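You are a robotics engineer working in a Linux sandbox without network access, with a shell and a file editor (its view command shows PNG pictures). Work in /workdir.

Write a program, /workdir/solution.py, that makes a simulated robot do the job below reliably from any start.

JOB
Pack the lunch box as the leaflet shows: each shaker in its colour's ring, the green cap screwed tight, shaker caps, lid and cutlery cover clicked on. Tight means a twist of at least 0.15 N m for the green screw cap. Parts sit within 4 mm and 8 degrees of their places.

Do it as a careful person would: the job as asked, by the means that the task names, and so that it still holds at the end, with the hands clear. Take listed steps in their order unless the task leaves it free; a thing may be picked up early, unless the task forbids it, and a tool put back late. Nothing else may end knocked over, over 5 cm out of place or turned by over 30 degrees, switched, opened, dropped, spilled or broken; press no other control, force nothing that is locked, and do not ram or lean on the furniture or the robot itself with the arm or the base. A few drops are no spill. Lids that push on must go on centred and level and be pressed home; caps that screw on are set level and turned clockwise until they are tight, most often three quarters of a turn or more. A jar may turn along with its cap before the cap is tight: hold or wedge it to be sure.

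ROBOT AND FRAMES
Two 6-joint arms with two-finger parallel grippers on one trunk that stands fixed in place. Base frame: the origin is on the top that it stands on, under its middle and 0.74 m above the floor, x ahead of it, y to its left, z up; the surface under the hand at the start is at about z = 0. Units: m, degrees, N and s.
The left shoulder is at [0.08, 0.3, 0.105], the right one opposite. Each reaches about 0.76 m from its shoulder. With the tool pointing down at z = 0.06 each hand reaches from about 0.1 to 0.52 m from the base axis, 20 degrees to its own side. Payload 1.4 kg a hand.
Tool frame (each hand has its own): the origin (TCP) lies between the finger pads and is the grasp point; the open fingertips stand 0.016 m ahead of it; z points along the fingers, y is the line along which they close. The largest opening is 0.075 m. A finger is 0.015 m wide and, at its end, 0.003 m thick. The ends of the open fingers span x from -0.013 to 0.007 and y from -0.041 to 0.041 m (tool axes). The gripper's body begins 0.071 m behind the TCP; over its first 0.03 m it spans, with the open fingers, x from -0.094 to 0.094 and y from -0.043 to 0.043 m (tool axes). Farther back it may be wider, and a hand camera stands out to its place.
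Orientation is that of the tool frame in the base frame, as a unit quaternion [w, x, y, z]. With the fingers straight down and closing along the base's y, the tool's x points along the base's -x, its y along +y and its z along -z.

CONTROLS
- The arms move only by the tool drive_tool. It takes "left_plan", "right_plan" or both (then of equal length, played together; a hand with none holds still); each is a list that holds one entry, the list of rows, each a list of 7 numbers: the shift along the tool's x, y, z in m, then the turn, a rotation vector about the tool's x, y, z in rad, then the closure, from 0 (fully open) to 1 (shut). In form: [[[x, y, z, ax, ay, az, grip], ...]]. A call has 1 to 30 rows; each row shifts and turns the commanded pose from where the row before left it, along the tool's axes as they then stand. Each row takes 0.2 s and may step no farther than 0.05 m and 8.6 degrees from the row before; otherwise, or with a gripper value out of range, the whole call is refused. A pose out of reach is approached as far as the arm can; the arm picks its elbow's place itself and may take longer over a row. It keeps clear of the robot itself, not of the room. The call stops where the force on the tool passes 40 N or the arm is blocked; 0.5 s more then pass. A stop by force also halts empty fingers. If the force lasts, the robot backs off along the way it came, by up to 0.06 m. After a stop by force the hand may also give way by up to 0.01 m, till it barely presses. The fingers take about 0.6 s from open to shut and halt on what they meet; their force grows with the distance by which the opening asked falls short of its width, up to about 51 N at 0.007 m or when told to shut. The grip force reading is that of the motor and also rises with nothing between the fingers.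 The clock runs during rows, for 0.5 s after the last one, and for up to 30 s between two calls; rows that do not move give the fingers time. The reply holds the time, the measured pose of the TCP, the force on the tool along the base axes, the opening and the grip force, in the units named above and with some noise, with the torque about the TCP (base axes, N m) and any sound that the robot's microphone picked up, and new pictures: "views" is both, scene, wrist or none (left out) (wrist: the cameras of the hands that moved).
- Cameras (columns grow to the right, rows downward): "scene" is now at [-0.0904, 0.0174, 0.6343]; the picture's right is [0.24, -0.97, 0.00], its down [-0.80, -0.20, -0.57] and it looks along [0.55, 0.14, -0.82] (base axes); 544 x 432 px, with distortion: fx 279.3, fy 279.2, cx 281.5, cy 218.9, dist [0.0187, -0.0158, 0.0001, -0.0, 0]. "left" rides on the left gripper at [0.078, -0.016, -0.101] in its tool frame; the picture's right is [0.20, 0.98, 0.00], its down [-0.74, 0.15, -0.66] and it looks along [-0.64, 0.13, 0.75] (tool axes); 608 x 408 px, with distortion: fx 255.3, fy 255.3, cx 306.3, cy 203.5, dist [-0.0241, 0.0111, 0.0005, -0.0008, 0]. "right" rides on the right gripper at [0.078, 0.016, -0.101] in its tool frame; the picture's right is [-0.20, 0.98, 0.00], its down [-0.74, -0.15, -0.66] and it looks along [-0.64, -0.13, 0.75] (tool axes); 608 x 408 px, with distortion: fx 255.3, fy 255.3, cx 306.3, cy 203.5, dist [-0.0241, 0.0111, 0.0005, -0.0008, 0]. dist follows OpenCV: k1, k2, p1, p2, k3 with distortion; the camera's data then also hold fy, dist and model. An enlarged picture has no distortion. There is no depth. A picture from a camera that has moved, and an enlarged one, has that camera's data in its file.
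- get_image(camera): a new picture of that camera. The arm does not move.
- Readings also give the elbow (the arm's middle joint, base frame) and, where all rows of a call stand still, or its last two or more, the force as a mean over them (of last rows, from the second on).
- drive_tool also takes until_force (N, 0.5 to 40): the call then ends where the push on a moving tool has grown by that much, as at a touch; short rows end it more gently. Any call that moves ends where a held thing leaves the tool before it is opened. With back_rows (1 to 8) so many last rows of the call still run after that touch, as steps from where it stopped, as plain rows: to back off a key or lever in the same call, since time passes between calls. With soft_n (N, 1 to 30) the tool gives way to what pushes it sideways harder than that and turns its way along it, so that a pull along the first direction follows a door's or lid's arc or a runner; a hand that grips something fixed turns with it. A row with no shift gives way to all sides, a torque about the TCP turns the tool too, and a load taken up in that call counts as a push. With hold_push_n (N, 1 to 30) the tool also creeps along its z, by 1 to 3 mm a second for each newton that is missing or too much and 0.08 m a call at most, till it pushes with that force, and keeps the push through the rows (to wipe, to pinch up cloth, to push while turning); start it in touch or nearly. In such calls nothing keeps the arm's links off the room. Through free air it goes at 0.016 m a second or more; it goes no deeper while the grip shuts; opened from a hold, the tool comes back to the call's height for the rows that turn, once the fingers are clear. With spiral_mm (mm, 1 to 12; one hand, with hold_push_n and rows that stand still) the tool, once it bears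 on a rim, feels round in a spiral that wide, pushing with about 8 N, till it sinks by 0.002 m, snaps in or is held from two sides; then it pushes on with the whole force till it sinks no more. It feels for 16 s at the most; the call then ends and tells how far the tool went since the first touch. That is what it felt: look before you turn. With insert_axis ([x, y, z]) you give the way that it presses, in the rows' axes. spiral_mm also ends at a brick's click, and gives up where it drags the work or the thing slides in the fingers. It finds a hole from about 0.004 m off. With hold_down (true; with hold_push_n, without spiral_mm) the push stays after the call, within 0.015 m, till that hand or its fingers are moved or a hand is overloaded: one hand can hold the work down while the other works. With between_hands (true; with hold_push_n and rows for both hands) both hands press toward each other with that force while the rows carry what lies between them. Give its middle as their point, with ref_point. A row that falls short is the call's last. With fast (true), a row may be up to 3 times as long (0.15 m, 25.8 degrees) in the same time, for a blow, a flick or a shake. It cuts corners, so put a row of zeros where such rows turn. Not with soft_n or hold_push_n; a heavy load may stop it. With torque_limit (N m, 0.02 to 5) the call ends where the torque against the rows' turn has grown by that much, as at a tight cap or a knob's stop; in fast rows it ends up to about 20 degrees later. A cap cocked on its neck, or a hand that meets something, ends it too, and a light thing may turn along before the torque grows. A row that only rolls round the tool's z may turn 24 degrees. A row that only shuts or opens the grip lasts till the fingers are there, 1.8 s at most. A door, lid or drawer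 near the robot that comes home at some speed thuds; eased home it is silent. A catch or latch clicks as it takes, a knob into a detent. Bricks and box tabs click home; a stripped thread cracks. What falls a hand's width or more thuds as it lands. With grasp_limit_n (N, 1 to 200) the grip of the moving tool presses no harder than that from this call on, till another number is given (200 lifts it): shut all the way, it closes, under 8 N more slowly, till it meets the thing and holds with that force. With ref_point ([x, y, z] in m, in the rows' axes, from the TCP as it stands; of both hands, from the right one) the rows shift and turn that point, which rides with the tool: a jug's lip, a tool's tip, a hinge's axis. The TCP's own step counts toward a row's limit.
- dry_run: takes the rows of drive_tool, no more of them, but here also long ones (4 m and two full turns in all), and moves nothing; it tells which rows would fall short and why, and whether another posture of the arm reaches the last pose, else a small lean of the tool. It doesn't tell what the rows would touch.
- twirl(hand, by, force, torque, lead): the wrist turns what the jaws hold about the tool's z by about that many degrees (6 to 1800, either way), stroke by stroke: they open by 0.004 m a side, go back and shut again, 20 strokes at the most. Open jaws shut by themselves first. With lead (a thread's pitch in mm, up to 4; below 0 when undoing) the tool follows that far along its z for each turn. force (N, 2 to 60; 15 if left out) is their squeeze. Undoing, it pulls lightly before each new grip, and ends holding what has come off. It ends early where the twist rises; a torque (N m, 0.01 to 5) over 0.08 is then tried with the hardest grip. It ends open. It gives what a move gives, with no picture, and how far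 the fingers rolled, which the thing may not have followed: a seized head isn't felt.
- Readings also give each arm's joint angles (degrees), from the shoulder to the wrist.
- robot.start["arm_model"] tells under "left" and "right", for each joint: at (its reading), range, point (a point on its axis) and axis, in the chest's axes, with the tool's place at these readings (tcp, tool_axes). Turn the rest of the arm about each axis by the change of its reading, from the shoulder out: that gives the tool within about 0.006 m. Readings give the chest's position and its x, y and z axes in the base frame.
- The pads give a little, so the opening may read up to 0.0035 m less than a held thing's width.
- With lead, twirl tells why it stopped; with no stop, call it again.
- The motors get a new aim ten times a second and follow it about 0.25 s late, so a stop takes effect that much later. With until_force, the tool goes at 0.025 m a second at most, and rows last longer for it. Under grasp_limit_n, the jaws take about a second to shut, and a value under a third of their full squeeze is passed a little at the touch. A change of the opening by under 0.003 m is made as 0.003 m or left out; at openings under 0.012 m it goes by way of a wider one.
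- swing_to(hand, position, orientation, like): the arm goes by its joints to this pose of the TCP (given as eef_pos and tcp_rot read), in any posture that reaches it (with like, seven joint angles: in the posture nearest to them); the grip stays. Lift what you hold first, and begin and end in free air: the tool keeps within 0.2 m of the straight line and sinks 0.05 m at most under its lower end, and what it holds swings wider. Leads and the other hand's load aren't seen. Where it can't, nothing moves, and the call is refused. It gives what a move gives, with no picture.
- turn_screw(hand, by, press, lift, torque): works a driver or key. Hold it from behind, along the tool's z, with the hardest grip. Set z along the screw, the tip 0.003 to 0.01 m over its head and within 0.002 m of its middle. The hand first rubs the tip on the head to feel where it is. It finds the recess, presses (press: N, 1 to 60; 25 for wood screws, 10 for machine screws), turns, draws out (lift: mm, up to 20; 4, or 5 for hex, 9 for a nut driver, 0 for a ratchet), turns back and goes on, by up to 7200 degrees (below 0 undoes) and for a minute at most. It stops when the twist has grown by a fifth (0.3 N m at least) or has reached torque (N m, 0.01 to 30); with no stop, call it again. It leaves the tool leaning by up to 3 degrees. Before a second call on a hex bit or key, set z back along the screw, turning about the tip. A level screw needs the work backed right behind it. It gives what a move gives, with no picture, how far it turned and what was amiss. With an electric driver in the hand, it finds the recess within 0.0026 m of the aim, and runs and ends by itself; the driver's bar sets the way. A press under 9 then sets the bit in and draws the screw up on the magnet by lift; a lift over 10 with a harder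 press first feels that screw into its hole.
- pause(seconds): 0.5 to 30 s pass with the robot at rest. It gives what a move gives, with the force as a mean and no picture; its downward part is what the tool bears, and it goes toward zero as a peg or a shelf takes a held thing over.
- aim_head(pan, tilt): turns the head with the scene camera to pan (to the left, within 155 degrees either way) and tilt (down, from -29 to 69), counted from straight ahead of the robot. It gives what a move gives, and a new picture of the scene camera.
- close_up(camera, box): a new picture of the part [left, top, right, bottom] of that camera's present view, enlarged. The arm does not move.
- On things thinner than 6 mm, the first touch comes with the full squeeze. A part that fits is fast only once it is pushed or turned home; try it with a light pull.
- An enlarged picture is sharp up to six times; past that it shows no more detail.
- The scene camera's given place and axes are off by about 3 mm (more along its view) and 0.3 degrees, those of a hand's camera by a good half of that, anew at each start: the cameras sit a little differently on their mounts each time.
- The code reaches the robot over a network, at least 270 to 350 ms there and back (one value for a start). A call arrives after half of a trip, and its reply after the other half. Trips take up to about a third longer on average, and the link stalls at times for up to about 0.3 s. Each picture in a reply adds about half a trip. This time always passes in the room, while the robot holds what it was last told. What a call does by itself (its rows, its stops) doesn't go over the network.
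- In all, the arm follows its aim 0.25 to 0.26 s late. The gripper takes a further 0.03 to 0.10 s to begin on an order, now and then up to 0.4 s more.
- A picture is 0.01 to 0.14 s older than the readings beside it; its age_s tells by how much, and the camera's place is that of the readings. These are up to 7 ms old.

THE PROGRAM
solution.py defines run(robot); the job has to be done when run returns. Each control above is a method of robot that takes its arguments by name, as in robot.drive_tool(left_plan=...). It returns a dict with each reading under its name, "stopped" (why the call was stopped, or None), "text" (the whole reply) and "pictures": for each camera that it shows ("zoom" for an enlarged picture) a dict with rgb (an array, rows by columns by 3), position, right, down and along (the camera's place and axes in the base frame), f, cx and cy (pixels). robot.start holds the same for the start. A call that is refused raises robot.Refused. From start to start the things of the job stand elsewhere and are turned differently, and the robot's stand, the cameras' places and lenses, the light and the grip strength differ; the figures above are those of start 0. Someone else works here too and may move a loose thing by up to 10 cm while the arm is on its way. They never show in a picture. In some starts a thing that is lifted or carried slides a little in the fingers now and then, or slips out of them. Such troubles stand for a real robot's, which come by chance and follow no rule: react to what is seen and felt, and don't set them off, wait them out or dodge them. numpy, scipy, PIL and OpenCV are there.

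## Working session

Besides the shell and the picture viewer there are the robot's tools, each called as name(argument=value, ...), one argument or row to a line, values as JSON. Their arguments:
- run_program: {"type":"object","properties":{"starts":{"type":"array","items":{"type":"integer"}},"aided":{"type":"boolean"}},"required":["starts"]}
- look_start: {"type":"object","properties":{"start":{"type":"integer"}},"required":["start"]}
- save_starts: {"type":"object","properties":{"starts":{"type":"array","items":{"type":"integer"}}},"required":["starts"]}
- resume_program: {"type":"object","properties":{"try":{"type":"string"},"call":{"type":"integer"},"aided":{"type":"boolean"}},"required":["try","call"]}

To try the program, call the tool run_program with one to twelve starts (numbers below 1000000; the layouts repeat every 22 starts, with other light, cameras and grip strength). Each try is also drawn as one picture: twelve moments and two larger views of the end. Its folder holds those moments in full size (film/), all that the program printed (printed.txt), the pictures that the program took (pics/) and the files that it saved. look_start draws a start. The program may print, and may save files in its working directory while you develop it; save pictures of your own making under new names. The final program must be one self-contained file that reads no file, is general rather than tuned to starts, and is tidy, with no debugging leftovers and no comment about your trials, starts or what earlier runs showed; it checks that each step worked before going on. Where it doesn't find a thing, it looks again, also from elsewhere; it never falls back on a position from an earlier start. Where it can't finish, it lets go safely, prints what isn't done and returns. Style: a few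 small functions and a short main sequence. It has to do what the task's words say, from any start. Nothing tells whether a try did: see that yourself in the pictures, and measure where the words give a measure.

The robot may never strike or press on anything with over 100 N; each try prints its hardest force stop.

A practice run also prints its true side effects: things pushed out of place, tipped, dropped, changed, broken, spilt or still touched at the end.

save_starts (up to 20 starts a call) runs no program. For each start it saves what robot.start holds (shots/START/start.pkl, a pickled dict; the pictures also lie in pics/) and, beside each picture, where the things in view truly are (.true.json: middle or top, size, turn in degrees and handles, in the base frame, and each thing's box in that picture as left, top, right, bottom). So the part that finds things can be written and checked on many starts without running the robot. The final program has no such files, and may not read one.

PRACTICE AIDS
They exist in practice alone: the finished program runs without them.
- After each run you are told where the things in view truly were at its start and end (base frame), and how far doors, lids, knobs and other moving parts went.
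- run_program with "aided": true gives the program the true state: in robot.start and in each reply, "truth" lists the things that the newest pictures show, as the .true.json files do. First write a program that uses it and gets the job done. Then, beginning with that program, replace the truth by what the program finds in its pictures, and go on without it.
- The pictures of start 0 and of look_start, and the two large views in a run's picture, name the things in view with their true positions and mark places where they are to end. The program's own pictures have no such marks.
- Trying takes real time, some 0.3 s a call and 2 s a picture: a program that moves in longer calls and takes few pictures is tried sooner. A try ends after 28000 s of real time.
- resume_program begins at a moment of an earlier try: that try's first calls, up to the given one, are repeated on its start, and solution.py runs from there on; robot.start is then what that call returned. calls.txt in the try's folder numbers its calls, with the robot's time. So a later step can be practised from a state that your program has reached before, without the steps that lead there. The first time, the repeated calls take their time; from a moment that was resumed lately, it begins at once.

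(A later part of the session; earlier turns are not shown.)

```bash
cd /workdir && cat src/l_moves.py
```

```text
# ---------------------------------------------------------------- keeping track of things

def refit(scene, part, view, loose, span, pivot=None, guess=None):
    """Fits a part to a picture; the box together with its dividers."""
    riders = [other for other in scene.parts.values() if other.carrier is part and other.kind.thin]
    solids = part.kind.solids + [Solid('white', carried(rider.offset, rider.kind.solids[0].points)) for rider in riders]
    guess = part.pose if guess is None else guess
    return Fit([view], solids, guess, loose, span, scene.bodies(part, *riders), pivot, 1500 if part.kind.radius > 70 else 500)


def lengthwise(scene, part, view, fit):
    """A long part fits fairly well by its sides alone. So unless a fit is good, other places along the part are tried."""
    if fit.score > 0.87 or not part.kind.long:
        return fit
    guesses = (level(fit.pose, part.pose[2, 3]) @ shift(x=along) for along in (0, -11, 11, -22, 22, -33, 33))
    other = max((refit(scene, part, view, freedom(part, 4), 7, guess=guess) for guess in guesses), key=lambda each: each.score)
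    note('  lengthwise', part.name, round(fit.score, 2), round(other.score, 2), twist(inv(fit.pose) @ other.pose).round(1))
    return other if other.score > fit.score + 0.08 else fit


def freedom(part, sideways):
    """How far a part that lies by itself may be from where it is thought to be."""
    if part.fallen:
        return 4, sideways, sideways, 8, 2, 0
    height = 10 if part.adrift else 2.5 if part.kind.soft else 1.2
    tilt = 0 if part.kind is TOMATO else 4 if part.adrift or part.kind is FRITTATA else 0.3 if part.kind.period else 0
    return sideways, sideways, height, tilt, tilt, 3 if part.kind.period else 0


def locate(scene, part, view):
    """Finds a part in a picture, where it was or else round about, and first what it rides on. Gives how far it was off."""
    expected, root, last = part.pose, part.root, part.root.pose
    fit = refit(scene, root, view, freedom(root, 2 * root.doubt), max(2 + 2 * root.doubt, 10 if root.kind in (BOX, LID) else 6))
    if fit.score < 0.7:  # In an unusual posture the arm misjudges its height.
        wide = refit(scene, root, view, np.maximum(freedom(root, 7), (0, 0, 6, 0, 0, 0)), 12)
        note('  wide', root.name, round(fit.score, 2), round(wide.score, 2), twist(inv(root.pose) @ wide.pose).round(1))
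        fit = wide if wide.score > fit.score + 0.12 else fit
    fit = lengthwise(scene, root, view, fit)
    if fit.score < (0.85 if root.adrift else 0.65) and (at := pick_out(scene, root, [view], 0, root.pose[:2, 3], 140)) is not None:
        note('  search', root.name, round(fit.score, 2), fit.count, twist(inv(root.pose) @ at).round(1))
        root.put(at)
        fit = max(fit, refit(scene, root, view, freedom(root, 3), 4), key=lambda each: each.score)
    if fit.score < (0.48 if apart(fit.pose, last) < 8 else 0.62) or fit.count < 25:
        note('  lost', root.name, round(fit.score, 2), fit.count)
        root.put(last)
        root.ghosts.append(last)
        root.lose()
        raise Trouble(f'the {root.name} is not where it was')
    root.put(fit.pose)
    root.doubt = 1.5
    note('  locate', root.name, round(fit.score, 2), fit.count, twist(inv(expected) @ part.pose).round(1))
    if part is not root:
        part.put(refit(scene, part, view, (0.5, 0.5, 0.3, 0, 0, 0), 2).pose, part.carrier)
    return norm((part.pose - expected)[:3, 3])


def keep_up(scene, view):
    """Follows the loose things in a picture that someone has moved."""
    for part in scene.loose():
        if part.known and not part.kind.thin and in_sight(view, part, 300):
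            fit = refit(scene, part, view, freedom(part, 2 * part.doubt), 2 + 2 * part.doubt)
            if fit.score < 0.35 and fit.count > 25 and (at := pick_out(scene, part, [view], SURE, part.pose[:2, 3], 120)) is not None:
                note('  moved', part.name, round(fit.score, 2), twist(inv(part.pose) @ at).round(1))
                part.put(at)
                part.doubt = 3


def check_hold(scene, part):
    """Finds how a part lies in the fingers. Gives whether the picture bears that out."""
    arm, kind = part.carrier, part.kind
    view = arm.look(part.hem if kind.radius < 70 else None)
    tilts = (1, 2, 1) if kind.height > 20 or kind.period else (0, 0, 0)
    loose = (2.5, 0.8, 0, 0, 0, 0) if kind is TOMATO else (2.5, 0.8, 2.5, *tilts)
    fit = refit(scene, part, view, loose, 5, arm.pose)
    if fit.score < 0.7:
        wide = refit(scene, part, view, np.multiply(loose, (3, 1, 3, 1, 4, 1)), 12, arm.pose)
        fit = wide if wide.score > max(fit.score + 0.2, 0.65) else fit
    if not kind.period and not kind.soft and norm(fit.pose[:3, 3] - view.eye) < norm(part.pose[:3, 3] - view.eye) - 1:
        fit = refit(scene, part, view, (2.5, 0.8, 0.3, *tilts), 5, arm.pose @ turn(y=-38))  # Nothing slides toward the camera.
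    scene.robot.keep(view, part, fit)
    note('  in hand', part.name, round(fit.score, 2), fit.count, twist(inv(arm.pose) @ fit.pose @ inv(part.offset)).round(1))
    if fit.score > 0.45:
        part.put(fit.pose, arm)
    return fit.score > 0.45 or kind is TOMATO


def slid(part):
    """How far along a held part the fingers are from where its hold has them."""
    return inv(part.offset)[0, 3] - part.hold.grasp[0, 3]


def sight_along(scene, part):
    """Finds a held divider by its top edge and near end. Gives whether its line is as it was, as it isn't after a slide."""
    arm, before, fits = part.carrier, part.pose, []
    corner = np.array([-part.kind.half, 0, part.kind.height])
    view = arm.look(carried(before, corner + [(x, 0, z) for x in (-12, 45) for z in (0, -36)]))
    for along in (0, 14, -14, 28, 42):
        if not fits or fits[-1].score < 0.8:
            part.put(before @ shift(x=along), arm)
            for loose, span in (((0, 1, 0, 0.3, 0, 0.5), 4), ((6, 0, 0, 0, 0, 0), 12), ((1, 0.5, 0, 0.3, 0, 0.5), 3)):
                fit = refit(scene, part, view, loose, span, before @ shift(*part.hold.grasp[:3, 3]))
                part.put(fit.pose, arm)
            fits.append(fit)
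    fit = max(fits, key=lambda each: each.score)
    part.put(fit.pose if fit.score > 0.5 else before, arm)
    along, aside, _ = carried(inv(before) @ fit.pose, corner) - corner
    scene.robot.keep(view, part, fit, before)
    note('  along', part.name, round(fit.score, 2), fit.count, round(along, 2), round(aside, 2), twist(inv(before) @ fit.pose).round(1), [round(each.score, 2) for each in fits])
    return fit.score > 0.6 and abs(aside) < 0.5 and abs(slid(part)) < 12


def blur(scene, arm, part, tool):
    """How loosely a picture taken with the tool at this pose would pin a part down."""
    view, held = copy(arm.frame), held_by(scene, arm)
    view.pose = tool @ arm.mount
    view.screens = hand_bodies(tool, arm.opening) + ([(held.kind.solids, tool @ held.offset)] if held else [])
    outline = Outline(view, part.kind.solids[:1], part.pose, most=150)
    if outline.coloured.sum() < 15:
        return np.inf
    slope = outline.misses(part.pose)[1][outline.coloured]
    doubt = np.diag(inv(slope.T @ slope * min(20 / len(slope), 0.5) + np.diag([0.1, 0.1, 1, 5, 5, 1])))
    return np.sqrt(doubt[0] + doubt[1] + doubt[5] * np.radians(part.kind.radius) ** 2 * bool(part.kind.period))


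def look_at(scene, arm, part, above, onward=SINK):
    """A picture of a part from a pose over it, or from the best pose near by if that one shows it badly."""
    best, middle = (blur(scene, arm, part, above) if ease(scene, arm, above, arm.gape) > 0 else np.inf, above), level(above)
    note('  blur', part.name, round(best[0], 2))
    if best[0] > (1 if part.kind.thin else 1.7):
        attitudes = [inv(middle) @ above] + [turn(x=180)] * (not held_by(scene, arm))
        tools = [middle @ turn(z=spin) @ shift(*aside) @ attitude for attitude in attitudes for spin in (0, 40, -40, 80, -80)
                 for aside in product((0, -50, 60, 150), (0, 70, -70, 150, -150), (15, 70))]
        gaps = room(scene, tools, *outfit(scene, arm), held_by(scene, arm))
        options = [(blur(scene, arm, part, tool) + norm(twist(inv(above) @ tool)) / 500, tool)
                   for tool, gap in zip(tools, gaps) if gap > 10 and ease(scene, arm, tool, arm.gape) > 3]
        best = min([best, *options], key=lambda option: option[0])
        note('  side view', round(best[0], 2), twist(inv(middle) @ best[1] @ inv(above) @ middle).round())
    travel(scene, arm, best[1], onward=onward)
    view = arm.look()
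    keep_up(scene, view)
    return view


def shown(scene, view, places):
    """Which of some places a picture shows."""
    view = copy(view)
    view.screens = [*view.screens, *scene.bodies(), (STAND, np.eye(4))]
    return view.inside(view.pixels(places)) & ~view.hidden(places)


def beneath(camera, places):
    """Which of some places a camera looks steeply down on. Seen from aside, a white thing in shade looks like the table."""
    return norm(places[:, :2] - camera[:2, 3], axis=1) < 0.55 * camera[2, 3]


def comb(scene, parts, views):
    """Looks the table over from the hands till some parts are found, first where no picture shows it yet."""
    places = np.array([(x, y, 15) for x in range(-110, 700, 25) for y in range(-900, 1000, 25)])
    places = places[(scene.beyond(places) < 120) & within_reach(places) & vacant(scene.bodies(), places)]
    worth = np.where(np.any([shown(scene, view, places) for view in views], 0), 1.0, 40.0)
    options = [(arm, tool, seen & beneath(tool @ arm.mount, places)) for arm in scene.arms for _, tool, seen in perches(scene, arm, places)]
    for _ in range(min(len(options), 24)):
        arm, tool, seen = options.pop(np.argmax([seen @ worth for _, _, seen in options]))
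        with suppress(Trouble):
            arm.closure = 0.0
            travel(scene, arm, tool)
        views.append(arm.look())
        worth *= np.where(seen, np.where(shown(scene, views[-1], places), 0.2, 0.6), 1)
        find(scene, parts, views[-1:], 0.1, views[-1].eye[:2], 250)
        note('  comb', arm.hand, tool[:3, 3].round(), (worth > 9).sum(), [part.known for part in parts if not part.known or len(parts) < 3])
        if all(part.known for part in parts):
            return


def seek(scene, parts):
    """Finds those of some parts that are missing: from the head, with the arms in two postures, then from the hands.
    A find that isn't clear counts only when there is no better one."""
    def missing():
        return [part for part in parts if not part.known]

    views = survey(scene, missing(), [PARKED, TUCKED]) if missing() else []
    if missing():
        comb(scene, missing(), views)
    find(scene, parts, views, -0.1, *scene.zone)
    if missing():
        raise Trouble('not found: ' + ', '.join(part.name for part in missing()))


# ---------------------------------------------------------------- picking up and putting down

def poise(scene, part, at, hold):
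    """The tool's pose for a hold on a part at a pose, and the pose clear above that."""
    cost, tool = stance(scene, part, at, hold)
    if cost > 130:
        raise Trouble(f'the {hold.arm.hand} hand cannot get there with the {part.name}')
    return tool, shift(z=headroom(scene, part, at)) @ tool


def widest(scene, part, hold, tool):
    """The opening that leaves the fingers most play between a part and what is round it."""
    def play(opening):
        gap = room(scene, [tool, shift(z=12) @ tool], *hand_points(hold.arm.hand, opening), part).min()
        guard = min(crowding(hold.arm.solve(shift(z=up) @ tool), opening) for up in (0, 20, 40))
        return min(gap + 2.5, guard - 2, (opening - hold.width) / 2) + 0.03 * opening

    in_tray = part.kind in CUTLERY and part.pose[2, 3] > 50
    return hold.width + 3 if in_tray else max(np.minimum(hold.gape + np.arange(0, 13, 2), WIDEST), key=play)


def approach(scene, part, hold):
    """Brings the open hand over a part, following it if it has been moved. Gives the tool's pose for the grip."""
    arm, off = hold.arm, np.inf
    for _ in range(6):
        tool, above = poise(scene, part, part.steady, hold)
        if off > 15:
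            arm.closure = 1 - min(hold.gape + 25, WIDEST) / WIDEST
            off = locate(scene, part, look_at(scene, arm, part, above))
            continue
        arm.closure = 1 - widest(scene, part, hold, tool) / WIDEST
        travel(scene, arm, above, 1.5)
        if part.kind.thin or blur(scene, arm, part, arm.pose) > 3:
            return tool
        before = part.steady
        off = locate(scene, part, arm.look(part.hem if part.kind.radius < 70 else None))
        if off < 3:
            return part.steady @ inv(before) @ tool
    raise Trouble(f'the {part.name} does not keep its place')


def has(hold):
    """Whether the fingers feel something that fits a hold."""
    return hold.arm.clench > 0.7 and hold.arm.opening > max(hold.width - 4.5, 1.2)


def attach(scene, part, hold, tool):
    """Counts a part as held, by fingers that were to close at the pose `tool`."""
    miss = inv(hold.arm.pose) @ tool
    part.carrier, part.offset, part.hold, part.adrift = hold.arm, shift(miss[0, 3], 0, miss[2, 3]) @ inv(hold.grasp), hold, False
    if part.kind.thin:
        sight_along(scene, part)


def clasp(part, hold):
    """Shuts the fingers on a part. On a soft one they are sent no farther than its width, as a step begun in touch would
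    bruise it. They pass that width by more or less, so they open and try again till they feel enough."""
    if not part.kind.soft:
        return hold.arm.grip(0, part.kind.force)
    for count in range(13):
        hold.arm.grip(hold.width - 0.7 * max(count - 8, 0), part.kind.force)
        note('  clasp', count, round(hold.arm.opening, 1), hold.arm.clench)
        if hold.arm.clench > max((part.kind is FRITTATA) * (3 - 0.2 * count), 1.5):
            return
        hold.arm.grip(hold.gape + (3, 1, 0)[count % 3], part.kind.force)


def reach_down(part, arm, tool):
    """Lowers the open fingers round a part; anew if the joints jerk past the pose and the fingertips could catch what
    lies under the part. Gives whether they got there."""
    for up in (0, 1, 2):
        if up:
            arm.slide(shift(z=16) @ tool)
        short = arm.settle(shift(z=up) @ tool, part.kind.soft) + up
        arm.relax()
        if part.kind not in (TOMATO, *CUTLERY) or arm.pose[2, 3] > tool[2, 3] - 2.6:
            break
        note('  too deep', round(arm.pose[2, 3] - tool[2, 3], 1))
    return short < 4.5


def take(scene, part, hold):
    """Takes hold of a part where it lies."""
    arm = hold.arm
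    part.failures.append((arm.hand, hold.tilt))
    tool = approach(scene, part, hold)
    if down := reach_down(part, arm, tool):
        clasp(part, hold)
    note('  grasp', part.name, twist(inv(tool) @ arm.pose).round(1), 'opening', round(arm.opening, 1), hold.width, arm.clench)
    if not down or not has(hold) or arm.opening > hold.width + (4 if part.kind is FRITTATA else 2.5) + abs(hold.sway) / 2:
< truncated lines 279-341 >
...ip(0, part.kind.force)
    if not has(hold):
        raise Trouble(f'the {part.name} has fallen over')
    attach(scene, part, hold, tool)
    arm.slide(shift(z=headroom(scene, part, part.pose)) @ tool)


def free_hands(scene, but=None):
    """After trouble: puts back what a hand still holds, and gives up as lost what it doesn't hold any more."""
    for arm in scene.arms:
        if part := held_by(scene, arm):
            arm.relax()
            if not has(part.hold):
                part.lose(0)
                arm.grip(WIDEST)
            elif part is not but:
                set_down(scene, part, part.origin)


def draw_near(scene, part):
    """Draws a part that no hand can take toward the nearer arm, with the shut fingertips pressing on the edge of its top."""
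    arm = min(scene.arms, key=lambda each: norm(part.pose[:3, 3] - foot(each.hand)))
    top, options = np.maximum(part.kind.solids[0].points.max(0) - (14, 12, 0), 0), []
    spots = carried(part.pose, [top * (i, j, 1) for i, j in product((-1, 0, 1), repeat=2) if i or j])
    for spot in sorted(spots, key=lambda each: norm(each - foot(arm.hand)))[:4]:
        outward = heading(spot - foot(arm.hand))
        for tilt, roll, veer, far in product((25, 35, 45, 52, 58), (0, 90, -90), (0, 20, -20, 40, -40), (110, 75, 45)):
            tool = pose(spot, (0, 0, outward)) @ turn(y=-tilt) @ DOWN @ pose((0, 0, -16), (0, 0, roll))
            pull = turn(z=outward + veer) @ shift(x=-far) @ turn(z=-outward - veer)
            tools = [shift(z=35) @ tool, shift(z=-4) @ tool, pull @ tool]
            if min(ease(scene, arm, each, 0) for each in tools) > 2:
                gap = min(room(scene, tools, *hand_points(arm.hand, 0), part).min(),
                          room(scene, [pull @ part.pose @ shift(z=3)], part.kind.hem * (1, 1, 0), np.full(len(part.kind.hem), 2), part)[0])
                tried = sum(norm(twist(inv(old) @ tools[0])) < 20 for old in part.pulls)
                lever = abs(np.cross(pull[:3, 3], spot - part.pose[:3, 3])[2]) / far
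                cost = tilt / 10 + abs(veer) / 20 - far / 15 + lever / 20 + 2 * max(8 - gap, 0) + 3 * tried
                options += [(cost, tools[0], pull)] * bool(gap > 1)
    if not options or part.kind.thin or part.kind.height > part.kind.radius:
        part.ghosts += [part.pose] if part.doubt > 5 else []
        part.lose()
        raise Trouble(f'no hand can get at the {part.name}')
    _, above, pull = min(options, key=lambda option: option[0])
    before = level(part.pose)
    note('draw', _, arm.solve(above).round(), above[:3, 3].round(), pull[:2, 3].round())
    if locate(scene, part, look_at(scene, arm, part, above)) < 15:
        above = level(part.pose) @ inv(before) @ above
        arm.grip(0, 50)
        travel(scene, arm, above, 3)
        arm.slide(shift(z=-35) @ above, 4)
        arm.press(6)
        arm.slide(pull @ arm.tool(arm.goal), 6)
        arm.relax()
        arm.slide(shift(z=40) @ arm.tool(arm.goal))
        part.put(pull @ part.pose)
        part.failures.clear()
        part.pulls.append(above)
        locate(scene, part, look_at(scene, arm, part, arm.tool(arm.goal)))


def shove_plan(scene, cost):
    """A hold on the box and a pose to slide it to by that hold, where it costs clearly less than now; or None."""
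    box = scene['box']
    inside = [part for part in scene.parts.values() if part.root is box]
    start, takes = level(box.pose, 0), rated(scene, box, level(box.pose, 0), holds(scene, box))
    moves = np.array(list(product(range(-108, 109, 12), range(-108, 109, 12), range(-100, 101, 10))))
    moves = moves[norm(moves[:, :2], axis=1) < 115]
    costs = cost(np.array([start @ pose((x, y, 0), (0, 0, angle)) for x, y, angle in moves])) + 0.1 * norm(moves, axis=1)
    rim = np.concatenate([np.c_[BOX.solids[0].rim(80)[0], np.full(80, z)] for z in (5, 16)])
    least = min(room(scene, [start], rim, np.zeros(len(rim)), *inside)[0], 8) - 1
    for x, y, angle in moves[np.argsort(costs)[:(costs < 0.7 * cost(start[None])[0]).sum()]]:
        way = np.array([start @ pose((share * x, share * y, 0), (0, 0, share * angle)) for share in np.linspace(1, 0, 9)])
        if all(room(scene, part, rim, np.zeros(len(rim)), *inside).min() > gap for part, gap in ((way[:1], 12), (way, least))):
            for _, hold in takes[:8]:
                tools = way @ hold.grasp
                if min(ease(scene, hold.arm, tool, hold.gape) for tool in [shift(z=35) @ tools[0], *tools]) > 2 and \
                        room(scene, tools, *hand_points(hold.arm.hand, hold.gape), *inside).min() > 5:
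                    return hold, way[0]


def make_room(scene, places):
    """Slides the box by its wall, if places in it lie too near an arm's foot or too far from both."""
    box = scene['box']

    def awkward(poses):
        points = places @ poses[:, :3, :3].transpose(0, 2, 1) + poses[:, None, :3, 3]
        return np.min([stretch(arm, points, 190, 400) for arm in scene.arms], 0).max(1)

    if awkward(box.pose[None])[0] > 28 and (found := shove_plan(scene, awkward)):
        (hold, end), start = found, box.pose
        note('room', twist(inv(start) @ end).round(), awkward(np.array([start, end])).round(), hold.arm.hand, hold.tilt)
        take(scene, box, hold)
        try:
            if apart(box.pose, start) < 10:
                way = twist(inv(level(box.pose)) @ level(end, box.pose[2, 3] + 0.5))
                hold.arm.follow([hold.arm.solve(level(box.pose) @ pose(share * way[:3], share * way[3:]) @ inv(box.offset))
                                 for share in np.linspace(0, 1, 40)[1:]])
        finally:
            let_go(scene, box)
        box.put(level(box.pose, 0))
        box.doubt = 3


# ---------------------------------------------------------------- fitting parts

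# No ring or seat leads these to their places. So far off they may seem to lie.
UNGUIDED = {FRITTATA: 3.1, ICE_PACK: 3.1, SPOON: 4, FORK: 4}


def slant(part, target):
    """The direction in which a part goes in at first."""
    return target[:3, :3] @ (-6.6 * part.kind.thin, 0, -10)


def aim_at(scene, part, step):
    """Carries a part over its place and measures both. Gives the part's target, turned as suits the hand."""
    arm, base = part.carrier, scene[step.base]
    for _ in range(4):
        tool, above = poise(scene, part, base.pose @ step.offset, part.hold)
        offset = inv(base.pose) @ tool @ inv(part.hold.grasp)
        view = look_at(scene, arm, base.root, above, slant(part, base.pose @ offset))
        if not has(part.hold) or not part.kind.thin and not check_hold(scene, part):
            raise Trouble(f'the {part.name} has slipped in the fingers')
        before = base.pose
        off = locate(scene, base, view)
        if part.kind in (LID, COVER) and off < 5:
            base.put(before)
        if off < 15:
            if not part.kind.thin or sight_along(scene, part):
                return base.pose @ offset
            regrip(scene, part)
    raise Trouble(f'the {part.name} cannot be lined up with the {base.name}')


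def proud(part, target):
    """How high a held part stands above its target."""
    return part.pose[2, 3] - target[2, 3]


def rest(scene, part, target):
    """Whether a part is down, or the fingertips are if they stand out beneath it."""
    return proud(part, target) + min(carried(inv(part.offset), PAD)[:, 2].min(), 0) < 4.5


def seat(scene, part, target):
    """Presses a part into its slots or its ring. On the ring's rim it feels for the way in."""
    arm = part.carrier
    if proud(part, target) > 4 and not part.kind.thin:
        arm.feel()
        note('  felt', twist(inv(target) @ part.pose).round(1))
        check_hold(scene, part)
    for force in (6, 12):
        if proud(part, target) > 1:
            arm.press(force)
    return proud(part, target) < 4 and lean(part.pose) < 8


def push_home(part, target):
    """Presses a part harder and harder, unless it stands on a rim. Gives whether it has snapped."""
    arm = part.carrier
    with suppress(Trouble):
        for force in (8, 14, 20, 26, 31, 36, 42):
            if arm.snapped or not -12 < proud(part, target) < (12 if force == 8 else 4.5):
                break
            arm.press(force)
            note('  press', force, twist(inv(target) @ part.pose).round(1), arm.load)
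    return arm.snapped


def click(scene, part, target):
    """Presses a part on till it snaps. If it doesn't, the hand feels for the way in and presses again."""
    if not push_home(part, target):
        part.carrier.relax()
        if proud(part, target) < 12:
            part.carrier.feel()
            note('  felt', twist(inv(target) @ part.pose).round(1))
    return push_home(part, target)


def stroke(part, target, grasp, force):
    """Turns a held cap once under a push, and takes a new grip for the next turn. Gives the torque that it took."""
    arm, torque = part.carrier, 0
    with suppress(Trouble):
        arm.press(force)
        arm.slide(target @ turn(z=-STROKE) @ grasp, 4)
        torque = arm.torque
        note('  turn', force, arm.torque, round(twist(arm.pose @ inv(arm.tool(arm.goal)))[5], 2), twist(inv(target) @ part.pose).round(1), arm.robot.last[arm.hand + '_contact_force'])
    return torque


def screw(scene, part, target):
    """Screws a cap on in short strokes, pressing so that its pot stays put, till the wrist feels that it is tight."""
    arm, torques = part.carrier, [0, 0]
    arm.press(5)
    if proud(part, target) > 8:
        return False
    grasp = shift(z=1.5) @ inv(level(part.pose)) @ arm.pose
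    for count in range(18):
        torques.append(stroke(part, target, grasp, 26 if torques[-1] > 0.12 or count > 11 else 14))
        if min(torques[-2:]) > 0.13 and torques[-1] > 0.28 or min(torques[-4:]) > 0.16:
            return True
        arm.relax()
        arm.grip(part.hold.width + 7)
        arm.slide(target @ turn(z=STROKE) @ grasp, 8)
        arm.grip(0, part.kind.force)
    return False


def lower(part, tools):
    """Takes the tool that holds a part through some poses and toward the last. Gives whether it wasn't held up on the way."""
    arm = part.carrier
    for tool in tools[:-1]:
        arm.slide(tool, 3)
        note('    at', twist(inv(tool) @ arm.pose).round(1))
        if arm.pose[2, 3] > tool[2, 3] + 9:
            return False
    arm.settle(tools[-1], part.kind.soft)
    return True


def astray(scene, step):
    """How far a picture shows a part that is down, between the fingers, to lie beside its place, if nothing guides it."""
    part, base = scene[step.part], scene[step.base]
    arm = part.carrier
    if part.kind in CUTLERY:  # Fingertips that stand out beneath it hold it above the floor.
        arm.relax()
        arm.grip(part.hold.gape, part.kind.force)
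    if part.kind in UNGUIDED:
        view = arm.look()
        under = refit(scene, base, view, freedom(base, 2), 9)
        place = under.pose @ step.offset
        fit = Fit([view], part.kind.solids, shift(z=0.3 - proud(part, place)) @ part.pose, (2, 2, 0.6, 1.5, 1.5, 2), 6, scene.bodies(part))
        note('  astray', round(under.score, 2), round(fit.score, 2), twist(inv(place) @ fit.pose)[:3].round(1), twist(inv(base.pose) @ under.pose).round(1))
        if min(under.score, fit.score) > 0.6:
            return (fit.pose - place)[:2, 3]
    return np.zeros(2)


def insert(scene, part, step):
    """Lowers a held part into its place and makes it fast. Tries again where it catches on a rim or lands beside it."""
    arm, trim = part.carrier, np.zeros(2)
    for attempt, nudge in enumerate((0, 0, 1.4, -1.4)):
        nudge *= part.kind.thin or part.kind in CUTLERY and not trim.any()
        target = shift(*trim) @ aim_at(scene, part, step) @ shift(y=nudge)
        tools = [target @ offset @ inv(part.offset) for offset in (*way_in(part.kind), shift())]
        above = shift(z=max(target[2, 3] + headroom(scene, part, target) - (tools[0] @ part.offset)[2, 3], 0)) @ tools[0]
        travel(scene, arm, above, 0.8, slant(part, target))
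        arm.snapped = False
        if lower(part, tools) and step.finish(scene, part, target):
            note('  down', twist(inv(target) @ part.pose).round(1), twist(inv(scene[step.base].pose @ step.offset) @ part.pose)[:3].round(1))
            off = astray(scene, step)
            if norm(off) < (2.1, 2.6, 3.1, np.inf)[attempt] + 0.3 * (part.kind in CUTLERY):
                return
            trim = trim - 0.7 * off
            if part.kind in CUTLERY:
                clasp(part, part.hold)
        note('  caught', twist(inv(target) @ part.pose).round(1))
        arm.relax()
        arm.slide(above)
        scene[step.base].root.doubt = 4
        if part.kind.thin:
            regrip(scene, part)
    part.failures.append((arm.hand, part.hold.tilt))
    raise Trouble(f'the {part.name} does not go into its place')


def measure(scene, step, views):
    """Where the clearest of some pictures shows a part that has been put in, and whether that is off its place."""
    part, base = scene[step.part], scene[step.base]
    loose = np.array([2.5, 2.5, 1, 2, 2, 4]) * (1, 1, 1, part.kind is not TOMATO, part.kind is not TOMATO, part.kind.period > 0)
    at, score = part.pose, None
    for view in views:
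        guess = at if score and score > 0.6 else part.pose
        flat, free = (Fit([view], part.kind.solids, guess, loose * (1, 1, play, play, play, 1), span, scene.bodies(part))
                      for play, span in ((0.25, 4.5), (1, 8)))
        fit = free if free.score > flat.score + 0.07 else flat  # A shaded end can pass for a raised one.
        if fit.count >= 25 and (score is None or fit.score > score - 0.05):
            at, score = fit.pose, fit.score
    place = part.like(base.pose @ step.offset)
    at = shift(z=max(place[2, 3] - at[2, 3], 0)) @ at
    off = twist(inv(place) @ at)
    note('  verify', part.name, score and round(score, 2), fit.count, off.round(1), twist(inv(base.pose @ step.offset) @ at)[:2].round(1))
    far, askew = (UNGUIDED[part.kind], 6.5) if part.kind in UNGUIDED else (4.6, 8)
    return at, score is not None and (score < 0.35 or norm(off[:2]) > far or off[2] > 3.8 or norm(off[3:]) > askew)


def verify(scene, step):
    """Looks at a part with the hand that put it in, and counts it as loose again if it isn't in its place."""
    part, base = scene[step.part], scene[step.base]
    view = look_at(scene, part.hold.arm, part, base.pose @ part.lookout)
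    locate(scene, base, view)
    at, amiss = measure(scene, step, [view])
    if amiss:
        at, amiss = measure(scene, step, [view, part.hold.arm.look(part.hem)])
    if amiss:
        scene.done.discard(part.name)
        part.put(at)
        part.adrift, part.doubt = proud(part, base.pose @ step.offset) > 2.5 or lean(at) > 3, 4
        raise Trouble(f'the {part.name} does not sit right')
    if step.finish is rest:
        part.put(level(at, (base.pose @ step.offset)[2, 3]), base)
```

```bash
cd /workdir && cat src/m_job.py src/j_calibrate.py
```

```text
# ---------------------------------------------------------------- the job

# What goes where, in the leaflet's order: the part, its base, its pose on the base, and how it is made fast.
Step = namedtuple('Step', 'part base offset finish')
STEPS = [
    Step('long divider', 'box', shift(z=FLOOR), seat),
    Step('short divider', 'box', pose((0, 0, FLOOR), (0, 0, 90)), seat),
    Step('frittata 1', 'box', shift(-81.5, -ROW, FLOOR), rest),
    Step('frittata 2', 'box', shift(-30.5, -ROW, FLOOR), rest),
    Step('ice pack', 'box', shift(-55.75, ROW, FLOOR), rest),
    *(Step(f'tomato {k + 1}', 'box', shift(x, -ROW, FLOOR), rest) for k, x in enumerate(SEATS_X)),
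    Step('pepper shaker', 'box', shift(PEPPER_X, ROW, FLOOR), seat),
    Step('salt shaker', 'box', shift(SALT_X, ROW, FLOOR), seat),
    Step('pot', 'box', shift(POT_X, ROW, FLOOR), seat),
    Step('black cap', 'pepper shaker', shift(z=36), click),
    Step('white cap', 'salt shaker', shift(z=36), click),
    Step('green cap', 'pot', shift(z=34), screw),
    Step('lid', 'box', shift(z=34), click),
    Step('spoon', 'lid', shift(0, 13.3, 25), rest),
    Step('fork', 'lid', shift(0, -13.3, 25), rest),
    Step('cover', 'lid', shift(z=32.5), click),
]


def get_ready(scene):
    """Finds the things, and measures the arms' errors on them."""
    survey(scene, scene.parts.values(), [PARKED])
    scene.stake_out()
    scene['box'].period = 180
    for arm in scene.arms:
        calibrate(scene, arm)
    with suppress(Trouble):
        seek(scene, scene.loose())


def inspect(scene, base):
    """Looks from the head whether what lies loose in a base is still in its place, and closer where it seems not to be."""
    for arm in scene.arms:
        stow(scene, arm, PARKED)
    view, = head_view(scene, heading(base.pose[:, 3] - HEAD), lambda whole: [whole.crop(base.hem)])
    before, base.doubt = base.pose, 5
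    moved = locate(scene, base, view) > 15
    doubtful = [step for step in STEPS if step.base == base.name and step.finish is rest and measure(scene, step, [view])[1]]
    base.put(base.pose if moved else before)
    base.doubt = 7 if moved else 2
    for step in doubtful:
        verify(scene, step)


def bring(scene, step):
    """Gets a part into a hand that can take it to its place, by way of the table if it needs another hold."""
    part, base = scene[step.part], scene[step.base]
    for _ in range(5):
        hold, spot = plan(scene, part, base.pose @ step.offset)
        if hold is None or part.kind in (LID, COVER) and part.failures and stretch(hold.arm, part.pose[:, 3], 0, 480):
            draw_near(scene, part)
            continue
        if part.kind in (LID, COVER) and spot is None:  # In the hand it will hide most of its base.
            locate(scene, base, look_at(scene, hold.arm, base, poise(scene, part, base.pose @ step.offset, hold)[1]))
        fetch(scene, part, hold)
        if spot is None:
            return
        set_down(scene, part, spot)
    raise Trouble(f'the {part.name} needs too many holds')


def pack(scene, step):
    """Takes one part to its place."""
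    part, base = scene[step.part], scene[step.base]
    if part.carrier not in scene.arms:
        if part.kind in (LID, COVER):
            inspect(scene, base)
        elif base.kind is BOX:
            make_room(scene, np.array([each.offset[:3, 3] for each in STEPS if each.base == 'box' and each.part not in scene.done]))
        bring(scene, step)
    insert(scene, part, step)
    let_go(scene, part, base)
    part.put(part.like(base.pose @ step.offset), base)
    scene.done.add(part.name)
    if part.kind is LID:
        part.put(base.pose @ step.offset)
        base.put(base.pose, part)
    elif step.finish in (rest, seat):
        part.lookout = inv(base.pose) @ part.hold.arm.tool(part.hold.arm.goal)
        verify(scene, step)


def work(scene):
    """Does the steps in their order, each again after trouble, till all are done or one has failed too often."""
    troubles = []
    while (step := next((step for step in STEPS if step.part not in scene.done), None)) and troubles.count(step.part) < 10:
        note('---', step.part, '#', scene.robot.n)
        for arm in scene.arms:
            arm.aim = None
        try:
            free_hands(scene, scene[step.part].kind.thin and troubles.count(step.part) % 4 < 3 and scene[step.part])
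            seek(scene, [scene[step.base].root, scene[step.part]])
            pack(scene, step)
            scene.robot.mark(scene, step)
        except Exception as trouble:
            note(*[] if isinstance(trouble, Trouble) else [__import__('traceback').format_exc()])
            print('Trouble:', trouble)
            troubles.append(step.part)


def finish(scene):
    """Empties the hands, takes them clear, and tells what is left."""
    for _ in range(3):
        try:
            free_hands(scene)
            for arm in scene.arms:
                stow(scene, arm)
            break
        except Exception as trouble:
            print('Trouble:', trouble)
    left = [step.part for step in STEPS if step.part not in scene.done]
    print('Not done: ' + ', '.join(left) if left else 'The lunch box is packed.')


def run(robot):
    scene = Scene(robot)
    try:
        get_ready(scene)
        work(scene)
    except Exception as trouble:
        print('Trouble:', trouble)
    finish(scene)
# ---------------------------------------------------------------- calibrating the arms

def in_sight(view, part, within=420):
    """Whether a view shows a part's middle from near by."""
    middle = part.pose[:3, 3] + (0, 0, part.kind.height / 2)
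    return norm(middle - view.eye) < within and view.inside(view.pixels(middle), 15) and not view.hidden(middle)[0]


def perches(scene, arm, places):
    """Postures that are well clear of everything, each with the tool's pose and which of some places it has in sight."""
    points, margins = hand_points(arm.hand, WIDEST)
    found = []
    for joints in np.random.default_rng(0).uniform((-110, -10, 25, 35, 65, -100), (110, 70, 135, 85, 115, 100), (3500, 6)):
        tool = arm.tool(joints)
        local = carried(inv(tool @ arm.mount), places)
        seen = (abs(local[:, :2]) < local[:, 2:] * (1.0, 0.65)).all(1) & (norm(local, axis=1) < 380)
        if 95 < tool[2, 3] < 170 and lean(tool @ DOWN) < 40 and scene.beyond(tool[:3, 3]) < 30 and seen.sum() > 1 and crowding(joints, WIDEST) > 25:
            found.append((joints, tool, seen))
    gaps = room(scene, [tool for _, tool, _ in found], points, margins + 20)
    return [perch for perch, gap in zip(found, gaps) if gap > 19]


def viewpoints(scene, arm, landmarks, count):
    """Some tool poses, as unlike as can be, that have many landmarks in sight."""
    worth = np.array([3 if part.kind.radius > 60 else 1 for part in landmarks])
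    found = [(seen @ worth, joints, tool) for joints, tool, seen in perches(scene, arm, [part.pose[:3, 3] for part in landmarks])]
    chosen = [max(found, key=lambda item: item[0])]
    while len(chosen) < count:
        chosen.append(max(found, key=lambda item: min(item[0], 5) * min(norm((item[1] - other[1]) / (2, 1, 1.5, 1.5, 1, 3)) for other in chosen)))
    return [tool for _, _, tool in sorted(chosen, key=lambda item: item[1][0])]


def marks(view, part, at):
    """The points of a part that its fit pins down in a view, and their pixels: the middle, or the ends of a big one."""
    points = part.kind.solids[0].middle[None]
    if part.kind.radius > 60:
        points = Outline(view, part.kind.solids, at, most=100).points
        points = points[np.unique((points[:, :2] @ [[1, 1, -1, -1], [1, -1, 1, -1]]).argmax(0))] if len(points) else points
    return [(view, part, point, pixel) for point, pixel in zip(points, view.pixels(carried(at, points)))]


def damped(miss, tolerance):
    """A miss that counts for less and less beyond a tolerance."""
    return np.sign(miss) * tolerance * np.sqrt(np.log1p((miss / tolerance) ** 2))


def adjust(arm, sightings):
    """Finds the arm's errors and the landmarks' places that best explain the sightings. Gives the typical miss."""
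    views, parts = (list(dict.fromkeys(item[k] for item in sightings)) for k in (0, 1))
    of_view, of_part = ([among.index(item[k]) for item in sightings] for k, among in enumerate((views, parts)))
    points = np.array([part.pose[:3, :3] @ point for _, part, point, _ in sightings])
    places = np.array([part.pose[:3, 3] for part in parts])
    slopes = np.array([(pixel - view.centre) / view.focal for view, _, _, pixel in sightings])
    spread = np.r_[ERROR_SPREAD, np.ravel([(part.doubt, part.doubt, 3 if part.kind.soft else 0.2, 2) for part in parts])]
    sideways = np.r_[np.zeros(len(ERROR_SPREAD)), (1, 1, 0, 1) * len(parts)] > 0

    @lru_cache
    def cameras(errors):
        return inv([arm.camera(view.joints, np.array(errors)) for view in views])[of_view]

    def misses(scaled, tolerance):
        errors, moves = np.split(scaled * spread, [len(ERROR_SPREAD)])
        moves = moves.reshape(-1, 4)
        turned = Rotation.from_euler('z', moves[of_part, 3], degrees=True).apply(points)
        placed = np.c_[turned + (places + moves[:, :3])[of_part], np.ones(len(points))]
        local = np.einsum('nij,nj->ni', cameras(tuple(USUAL_ERRORS + errors)), placed)
        seen = damped((local[:, :2] / local[:, 2:3] - slopes).ravel() / 0.0025, tolerance)
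        return np.r_[seen, np.where(sideways, damped(scaled, tolerance), scaled)]

    scaled = np.zeros(len(spread))
    for tolerance in (12, 2):
        scaled = least_squares(misses, scaled, args=(tolerance,), max_nfev=20).x
    errors, moves = np.split(scaled * spread, [len(ERROR_SPREAD)])
    arm.errors = USUAL_ERRORS + errors
    for view in views:
        arm.place(view)
    return {part: shift(*move[:3]) @ part.pose @ turn(z=move[3]) for part, move in zip(parts, moves.reshape(-1, 4))}, np.median(abs(misses(scaled, 12)[:2 * len(points)]))


def find_fingers(arm, views):
    """Finds where the camera sits on the hand, from the open fingertips in its pictures."""
    views = [copy(view) for view in views]
    for view in views:
        view.pose, view.screens = arm.stated_mount, []
    fit = Fit(views, FINGERTIPS, np.eye(4), (2, 2, 2.5, 0, 0, 0), 5, most=300)
    note(arm.hand, 'fingers', round(fit.score, 2), twist(fit.pose)[:3].round(1))
    arm.mount = inv(fit.pose) @ arm.stated_mount


def calibrate(scene, arm):
    """Looks at the things from many sides, and finds the errors of the arm that make all the pictures agree."""
    landmarks = [part for part in scene.parts.values() if part.known and part.kind.holds and 'divider' not in part.name]
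    views = []
    for tool in viewpoints(scene, arm, landmarks, 12):
        with suppress(Trouble):
            travel(scene, arm, tool)
            views.append(arm.look())
    find_fingers(arm, views[::2])
    pairs = [(view, part) for view in map(arm.place, views) for part in landmarks if in_sight(view, part)]
    found = [(view, part, pick_out(scene, part, [view], 0, part.pose[:2, 3], 45)) for view, part in pairs]
    poses, miss = adjust(arm, [mark for view, part, at in found if at is not None for mark in marks(view, part, at)])
    for span in (6, 2.5):
        sightings = []
        for view, part in pairs:
            loose = (span, span, span, 1, 1, 1) if part.kind.radius > 60 else (span, span, 1, 0, 0, 2)
            fit = Fit([view], part.kind.solids, poses.get(part, part.pose), loose, span, scene.bodies(part), most=250)
            if fit.score > 0.55:
                sightings += marks(view, part, fit.pose)
        poses, miss = adjust(arm, sightings)
        note(arm.hand, len(sightings), round(miss, 2), arm.errors.round(2))
    for part, at in poses.items():
        part.put(at)
        if len({view for view, seen, _, _ in sightings if seen is part}) > 2:
            part.doubt = 1.5
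    orient(scene, views)
```

```bash
cd /workdir && sed -n 275,345p src/l_moves.py; awk 'length>132{print FILENAME": "FNR": "$0}' solution.py; cat dev/ed.py
```

```text
    if down := reach_down(part, arm, tool):
        clasp(part, hold)
    note('  grasp', part.name, twist(inv(tool) @ arm.pose).round(1), 'opening', round(arm.opening, 1), hold.width, arm.clench)
    if not down or not has(hold) or arm.opening > hold.width + (4 if part.kind is FRITTATA else 2.5) + abs(hold.sway) / 2:
        arm.relax()
        arm.grip(max(hold.gape + 4, arm.opening))
        arm.slide(shift(z=headroom(scene, part, part.pose)) @ tool)
        raise Trouble(f'the fingers missed the {part.name}')
    part.failures.pop()
    part.origin = part.pose if part.fallen else level(part.pose)
    attach(scene, part, hold, tool)


def fetch(scene, part, hold):
    """Picks a part up and lifts it clear."""
    take(scene, part, hold)
    hold.arm.slide(shift(z=headroom(scene, part, part.pose)) @ hold.arm.tool(hold.arm.goal))
    if not has(hold):
        raise Trouble(f'the {part.name} has slipped out')


def let_go(scene, part, carrier=None):
    """Opens the fingers a little and draws them up."""
    arm = part.carrier
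    arm.relax()
    part.put(part.pose, carrier)
    arm.grip(part.hold.gape, part.kind.force)
    arm.slide(shift(z=headroom(scene, part, part.pose)) @ arm.tool(arm.goal))


def set_down(scene, part, spot):
    """Puts a held part down."""
    arm = part.carrier
    tool, above = poise(scene, part, spot, part.hold)
    travel(scene, arm, above, 0.8 if part.kind.thin else np.inf)
    if not part.hold.sway and not part.kind.thin:
        check_hold(scene, part)
    tool = tool @ inv(part.hold.grasp) @ inv(part.offset)
    arm.settle(tool, part.kind.soft)
    let_go(scene, part)
    part.put(spot if part.fallen else level(part.pose, spot[2, 3]))
    part.doubt = 3


def regrip(scene, part):
    """Stands a divider that has slid in the fingers on the table, which sets it level, and takes it anew, at a height
    that the fingertips feel from the table."""
    arm, hold = part.carrier, part.hold
    spots = sorted(free_spots(scene, part), key=lambda spot: stretch(arm, spot[:3, 3], 290, 390) + 0.1 * apart(spot, part.pose))
    if not spots:
        raise Trouble(f'there is no room to take the {part.name} anew')
    tool, _ = poise(scene, part, min(spots[:40], key=lambda spot: stance(scene, part, spot, hold)[0]), hold)
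    note('  regrip', twist(tool @ inv(hold.grasp)).round())
    arm.slide(shift(z=35) @ arm.tool(arm.goal))
    down = tool @ inv(hold.grasp) @ shift(x=slid(part)) @ hold.grasp
    travel(scene, arm, shift(z=85) @ down)
    arm.settle(shift(z=-8) @ down)
    arm.press(8)
    arm.relax()
    tool = level(part.pose, 0) @ hold.grasp
    arm.grip(13)
    tool = shift(z=arm.settle(shift(z=-30) @ tool) - 30 + part.kind.pads[0] - 0.5) @ tool
    note('  table', (tool @ inv(hold.grasp))[2, 3].round(1))
    arm.relax()
    arm.slide(shift(z=6) @ tool, 4)
    arm.settle(tool)
    arm.grip(0, part.kind.force)
    if not has(hold):
        raise Trouble(f'the {part.name} has fallen over')
    attach(scene, part, hold, tool)
    arm.slide(shift(z=headroom(scene, part, part.pose)) @ tool)
solution.py: 245:     return [Solid('teal', carried(turn(z=angle), [(x, side * y, z) for x in (wall - 5, wall) for y, z in profile])) for side in (-1, 1)]
solution.py: 254:     return Kind([Solid(colour, lathe([(11.9, 0), (11.9, 11.2), (7, 12)]))], 0, 2.5, merit=0.57, holds=[(0, 0, 0, 23.8)], pads=(1.5, 11))
solution.py: 551:     shoulder = np.degrees(np.arctan2(out, up) - np.arccos(np.clip((upper ** 2 + span ** 2 - fore ** 2) / (2 * upper * span), -1, 1)))
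solution.py: 1214:         if 95 < tool[2, 3] < 170 and lean(tool @ DOWN) < 40 and scene.beyond(tool[:3, 3]) < 30 and seen.sum() > 1 and crowding(joints, WIDEST) > 25:
solution.py: 1226:         chosen.append(max(found, key=lambda item: min(item[0], 5) * min(norm((item[1] - other[1]) / (2, 1, 1.5, 1.5, 1, 3)) for other in chosen)))
solution.py: 1274:     return {part: shift(*move[:3]) @ part.pose @ turn(z=move[3]) for part, move in zip(parts, moves.reshape(-1, 4))}, np.median(abs(misses(scaled, 12)[:2 * len(points)]))
solution.py: 1340:     return max([other.pose[2, 3] + other.kind.height + 10 - at[2, 3] for other in near] + [part.kind.height - part.kind.pads[0] + 18, 30])
solution.py: 1355:     return np.clip(give - 100, 0, 50) ** 2 / 60 + np.clip(5 - crowding(aim, hold.width), 0, 30) + (not part.kind.period) * (hold.tilt / 11) ** 2
solution.py: 1498:             if fit.score < 0.35 and fit.count > 25 and (at := pick_out(scene, part, [view], SURE, part.pose[:2, 3], 120)) is not None:
solution.py: 1590:     options = [(arm, tool, seen & beneath(tool @ arm.mount, places)) for arm in scene.arms for _, tool, seen in perches(scene, arm, places)]
solution.py: 1796:                           room(scene, [pull @ part.pose @ shift(z=3)], part.kind.hem * (1, 1, 0), np.full(len(part.kind.hem), 2), part)[0])
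solution.py: 1987:         fit = Fit([view], part.kind.solids, shift(z=0.3 - proud(part, place)) @ part.pose, (2, 2, 0.6, 1.5, 1.5, 2), 6, scene.bodies(part))
def sub(f,a,b,n=1):
    s=open('/workdir/src/'+f).read(); assert s.count(a)>=1,(f,a); open('/workdir/src/'+f,'w').write(s.replace(a,b) if n==0 else s.replace(a,b,n))
def between(f,a,b,new):
    s=open('/workdir/src/'+f).read(); i=s.index(a); j=s.index(b,i) if b else len(s); open('/workdir/src/'+f,'w').write(s[:i]+new+s[j:])
```

```bash
cd /workdir && grep -n "other.kind.height + 10" -B6 -A3 src/k_plan.py; grep -n "np.clip(give - 100" -B12 -A3 src/k_plan.py; grep -n "def outfit" -A10 src/*.py | head -30; grep -n "'teal', carried" -B4 -A1 src/c_parts.py; grep -n "lathe(\[(11.9" -B3 src/c_parts.py; grep -n "shoulder = np.degrees" -B8 -A5 src/e_kin.py
```

```text
22-
23-
24-def headroom(scene, part, at):
25-    """How far a part has to rise from a pose to be clear over all that is near."""
26-    near = [other for other in scene.parts.values() if other is not part and other.known and other.kind is not LEAFLET
27-            and apart(other.pose, at) < other.kind.radius + part.kind.radius + 20]
28:    return max([other.pose[2, 3] + other.kind.height + 10 - at[2, 3] for other in near] + [part.kind.height - part.kind.pads[0] + 18, 30])
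29-
30-
31-def way_in(kind):
31-def way_in(kind):
32-    """The poses, from its target, that a part goes through. A divider dips its near end in and pushes the box along by
33-    it, which leaves room for the far end."""
34-    return [shift(-kind.half - out, 0, up) @ turn(y=-np.degrees(dip / kind.half)) @ shift(kind.half)
35-            for out, up, dip in ((-6, 43.4, 12), (3.5, 29, 12), (8, 28, 1), (3, 6, 0)) if kind.thin]
36-
37-
38-def strain(part, hold, joints):
39-    """The cost of pressing a part on in a posture. The robot stops where the command leads the tool by about 140 mm,
40-    or where the command meets its guard."""
41-    hand, aim = hold.arm.hand, joints + hold.arm.lead(joints, 30)
42-    give = norm((tool_at(hand, aim) - tool_at(hand, joints))[:3, 3])
43:    return np.clip(give - 100, 0, 50) ** 2 / 60 + np.clip(5 - crowding(aim, hold.width), 0, 30) + (not part.kind.period) * (hold.tilt / 11) ** 2
44-
45-
46-def stance(scene, part, at, hold):
src/i_route.py:46:def outfit(scene, arm):
src/i_route.py-47-    """Points all over a hand and its load, and how far to keep things from each."""
src/i_route.py-48-    points, margins = hand_points(arm.hand, arm.gape)
src/i_route.py-49-    held = held_by(scene, arm)
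src/i_route.py-50-    load = carried(held.offset, held.kind.hem) if held else np.zeros((0, 3))
src/i_route.py-51-    return np.r_[points, load], np.r_[margins, np.zeros(len(load))]
src/i_route.py-52-
src/i_route.py-53-
src/i_route.py-54-def pinch(scene, arm, path):
src/i_route.py-55-    """By how much the hand and its load lack room along a path of joint angles: in all, and at the worst."""
src/i_route.py-56-    postures = np.concatenate([np.linspace(start, end, int(abs(end - start).max() / 3) + 2) for start, end in zip(path, path[1:])])
53-
54-def slot(angle, wall):
55-    """The two ribs on a wall of the box that take a divider."""
56-    profile = ((2, FLOOR), (5, FLOOR), (2, 35.5), (5, 39.5), (4.2, 39.5))
57:    return [Solid('teal', carried(turn(z=angle), [(x, side * y, z) for x in (wall - 5, wall) for y, z in profile])) for side in (-1, 1)]
58-
--
100-SPOON = cutlery('green', lathe([(6, 0.2), (10, 8)]) * (2.24, 1, 1) + (46, 0, 0))
101-FORK = cutlery('orange', np.r_[block(31.5, 20, 2.5, 5.5, 51.75), block(1, 9, 2.5, 5.5, 25.5)])
102-CUTLERY = (SPOON, FORK)
103-
104:LEAFLET = Kind([Solid('teal', carried(turn(y=30), block(0.6, 94.5, 13, 75, -0.3, -150))),
105-                Solid('white', [(x, y, z) for x, z in ((0, 0), (151, 262), (186, 0)) for y in (-213, 213)])], 360, 8)
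63-
64-
65-def shaker_cap(colour):
66:    return Kind([Solid(colour, lathe([(11.9, 0), (11.9, 11.2), (7, 12)]))], 0, 2.5, merit=0.57, holds=[(0, 0, 0, 23.8)], pads=(1.5, 11))
31-    side = SIDE[hand]
32-    palm = carried(tool, np.negative(TOOL)) - foot(hand)
33-    yaw = heading(palm)
34-    axes = turn(z=-yaw) @ tool @ DOWN
35-    pitch, sway, roll = heading(axes[2::-2, 2]), -np.degrees(np.arcsin(axes[1, 2])), heading(axes[1, 1::-1])
36-    out = norm(palm[:2]) - 20 + WRIST_DROP * np.sin(np.radians(pitch))
37-    up = palm[2] + WRIST_DROP * np.cos(np.radians(pitch))
38-    upper, fore, span = UPPER_ARM, norm(FOREARM), np.hypot(out, up)
39:    shoulder = np.degrees(np.arctan2(out, up) - np.arccos(np.clip((upper ** 2 + span ** 2 - fore ** 2) / (2 * upper * span), -1, 1)))
40-    elbow = np.degrees(np.arccos(np.clip((span ** 2 - upper ** 2 - fore ** 2) / (2 * upper * fore), -1, 1))) + heading(FOREARM)
41-    elbow -= max(span - upper - fore, 0)
42-    return np.array([-side * yaw, shoulder, elbow, pitch + 180 - shoulder - elbow, 90 + side * sway, side * roll])
43-
44-
```

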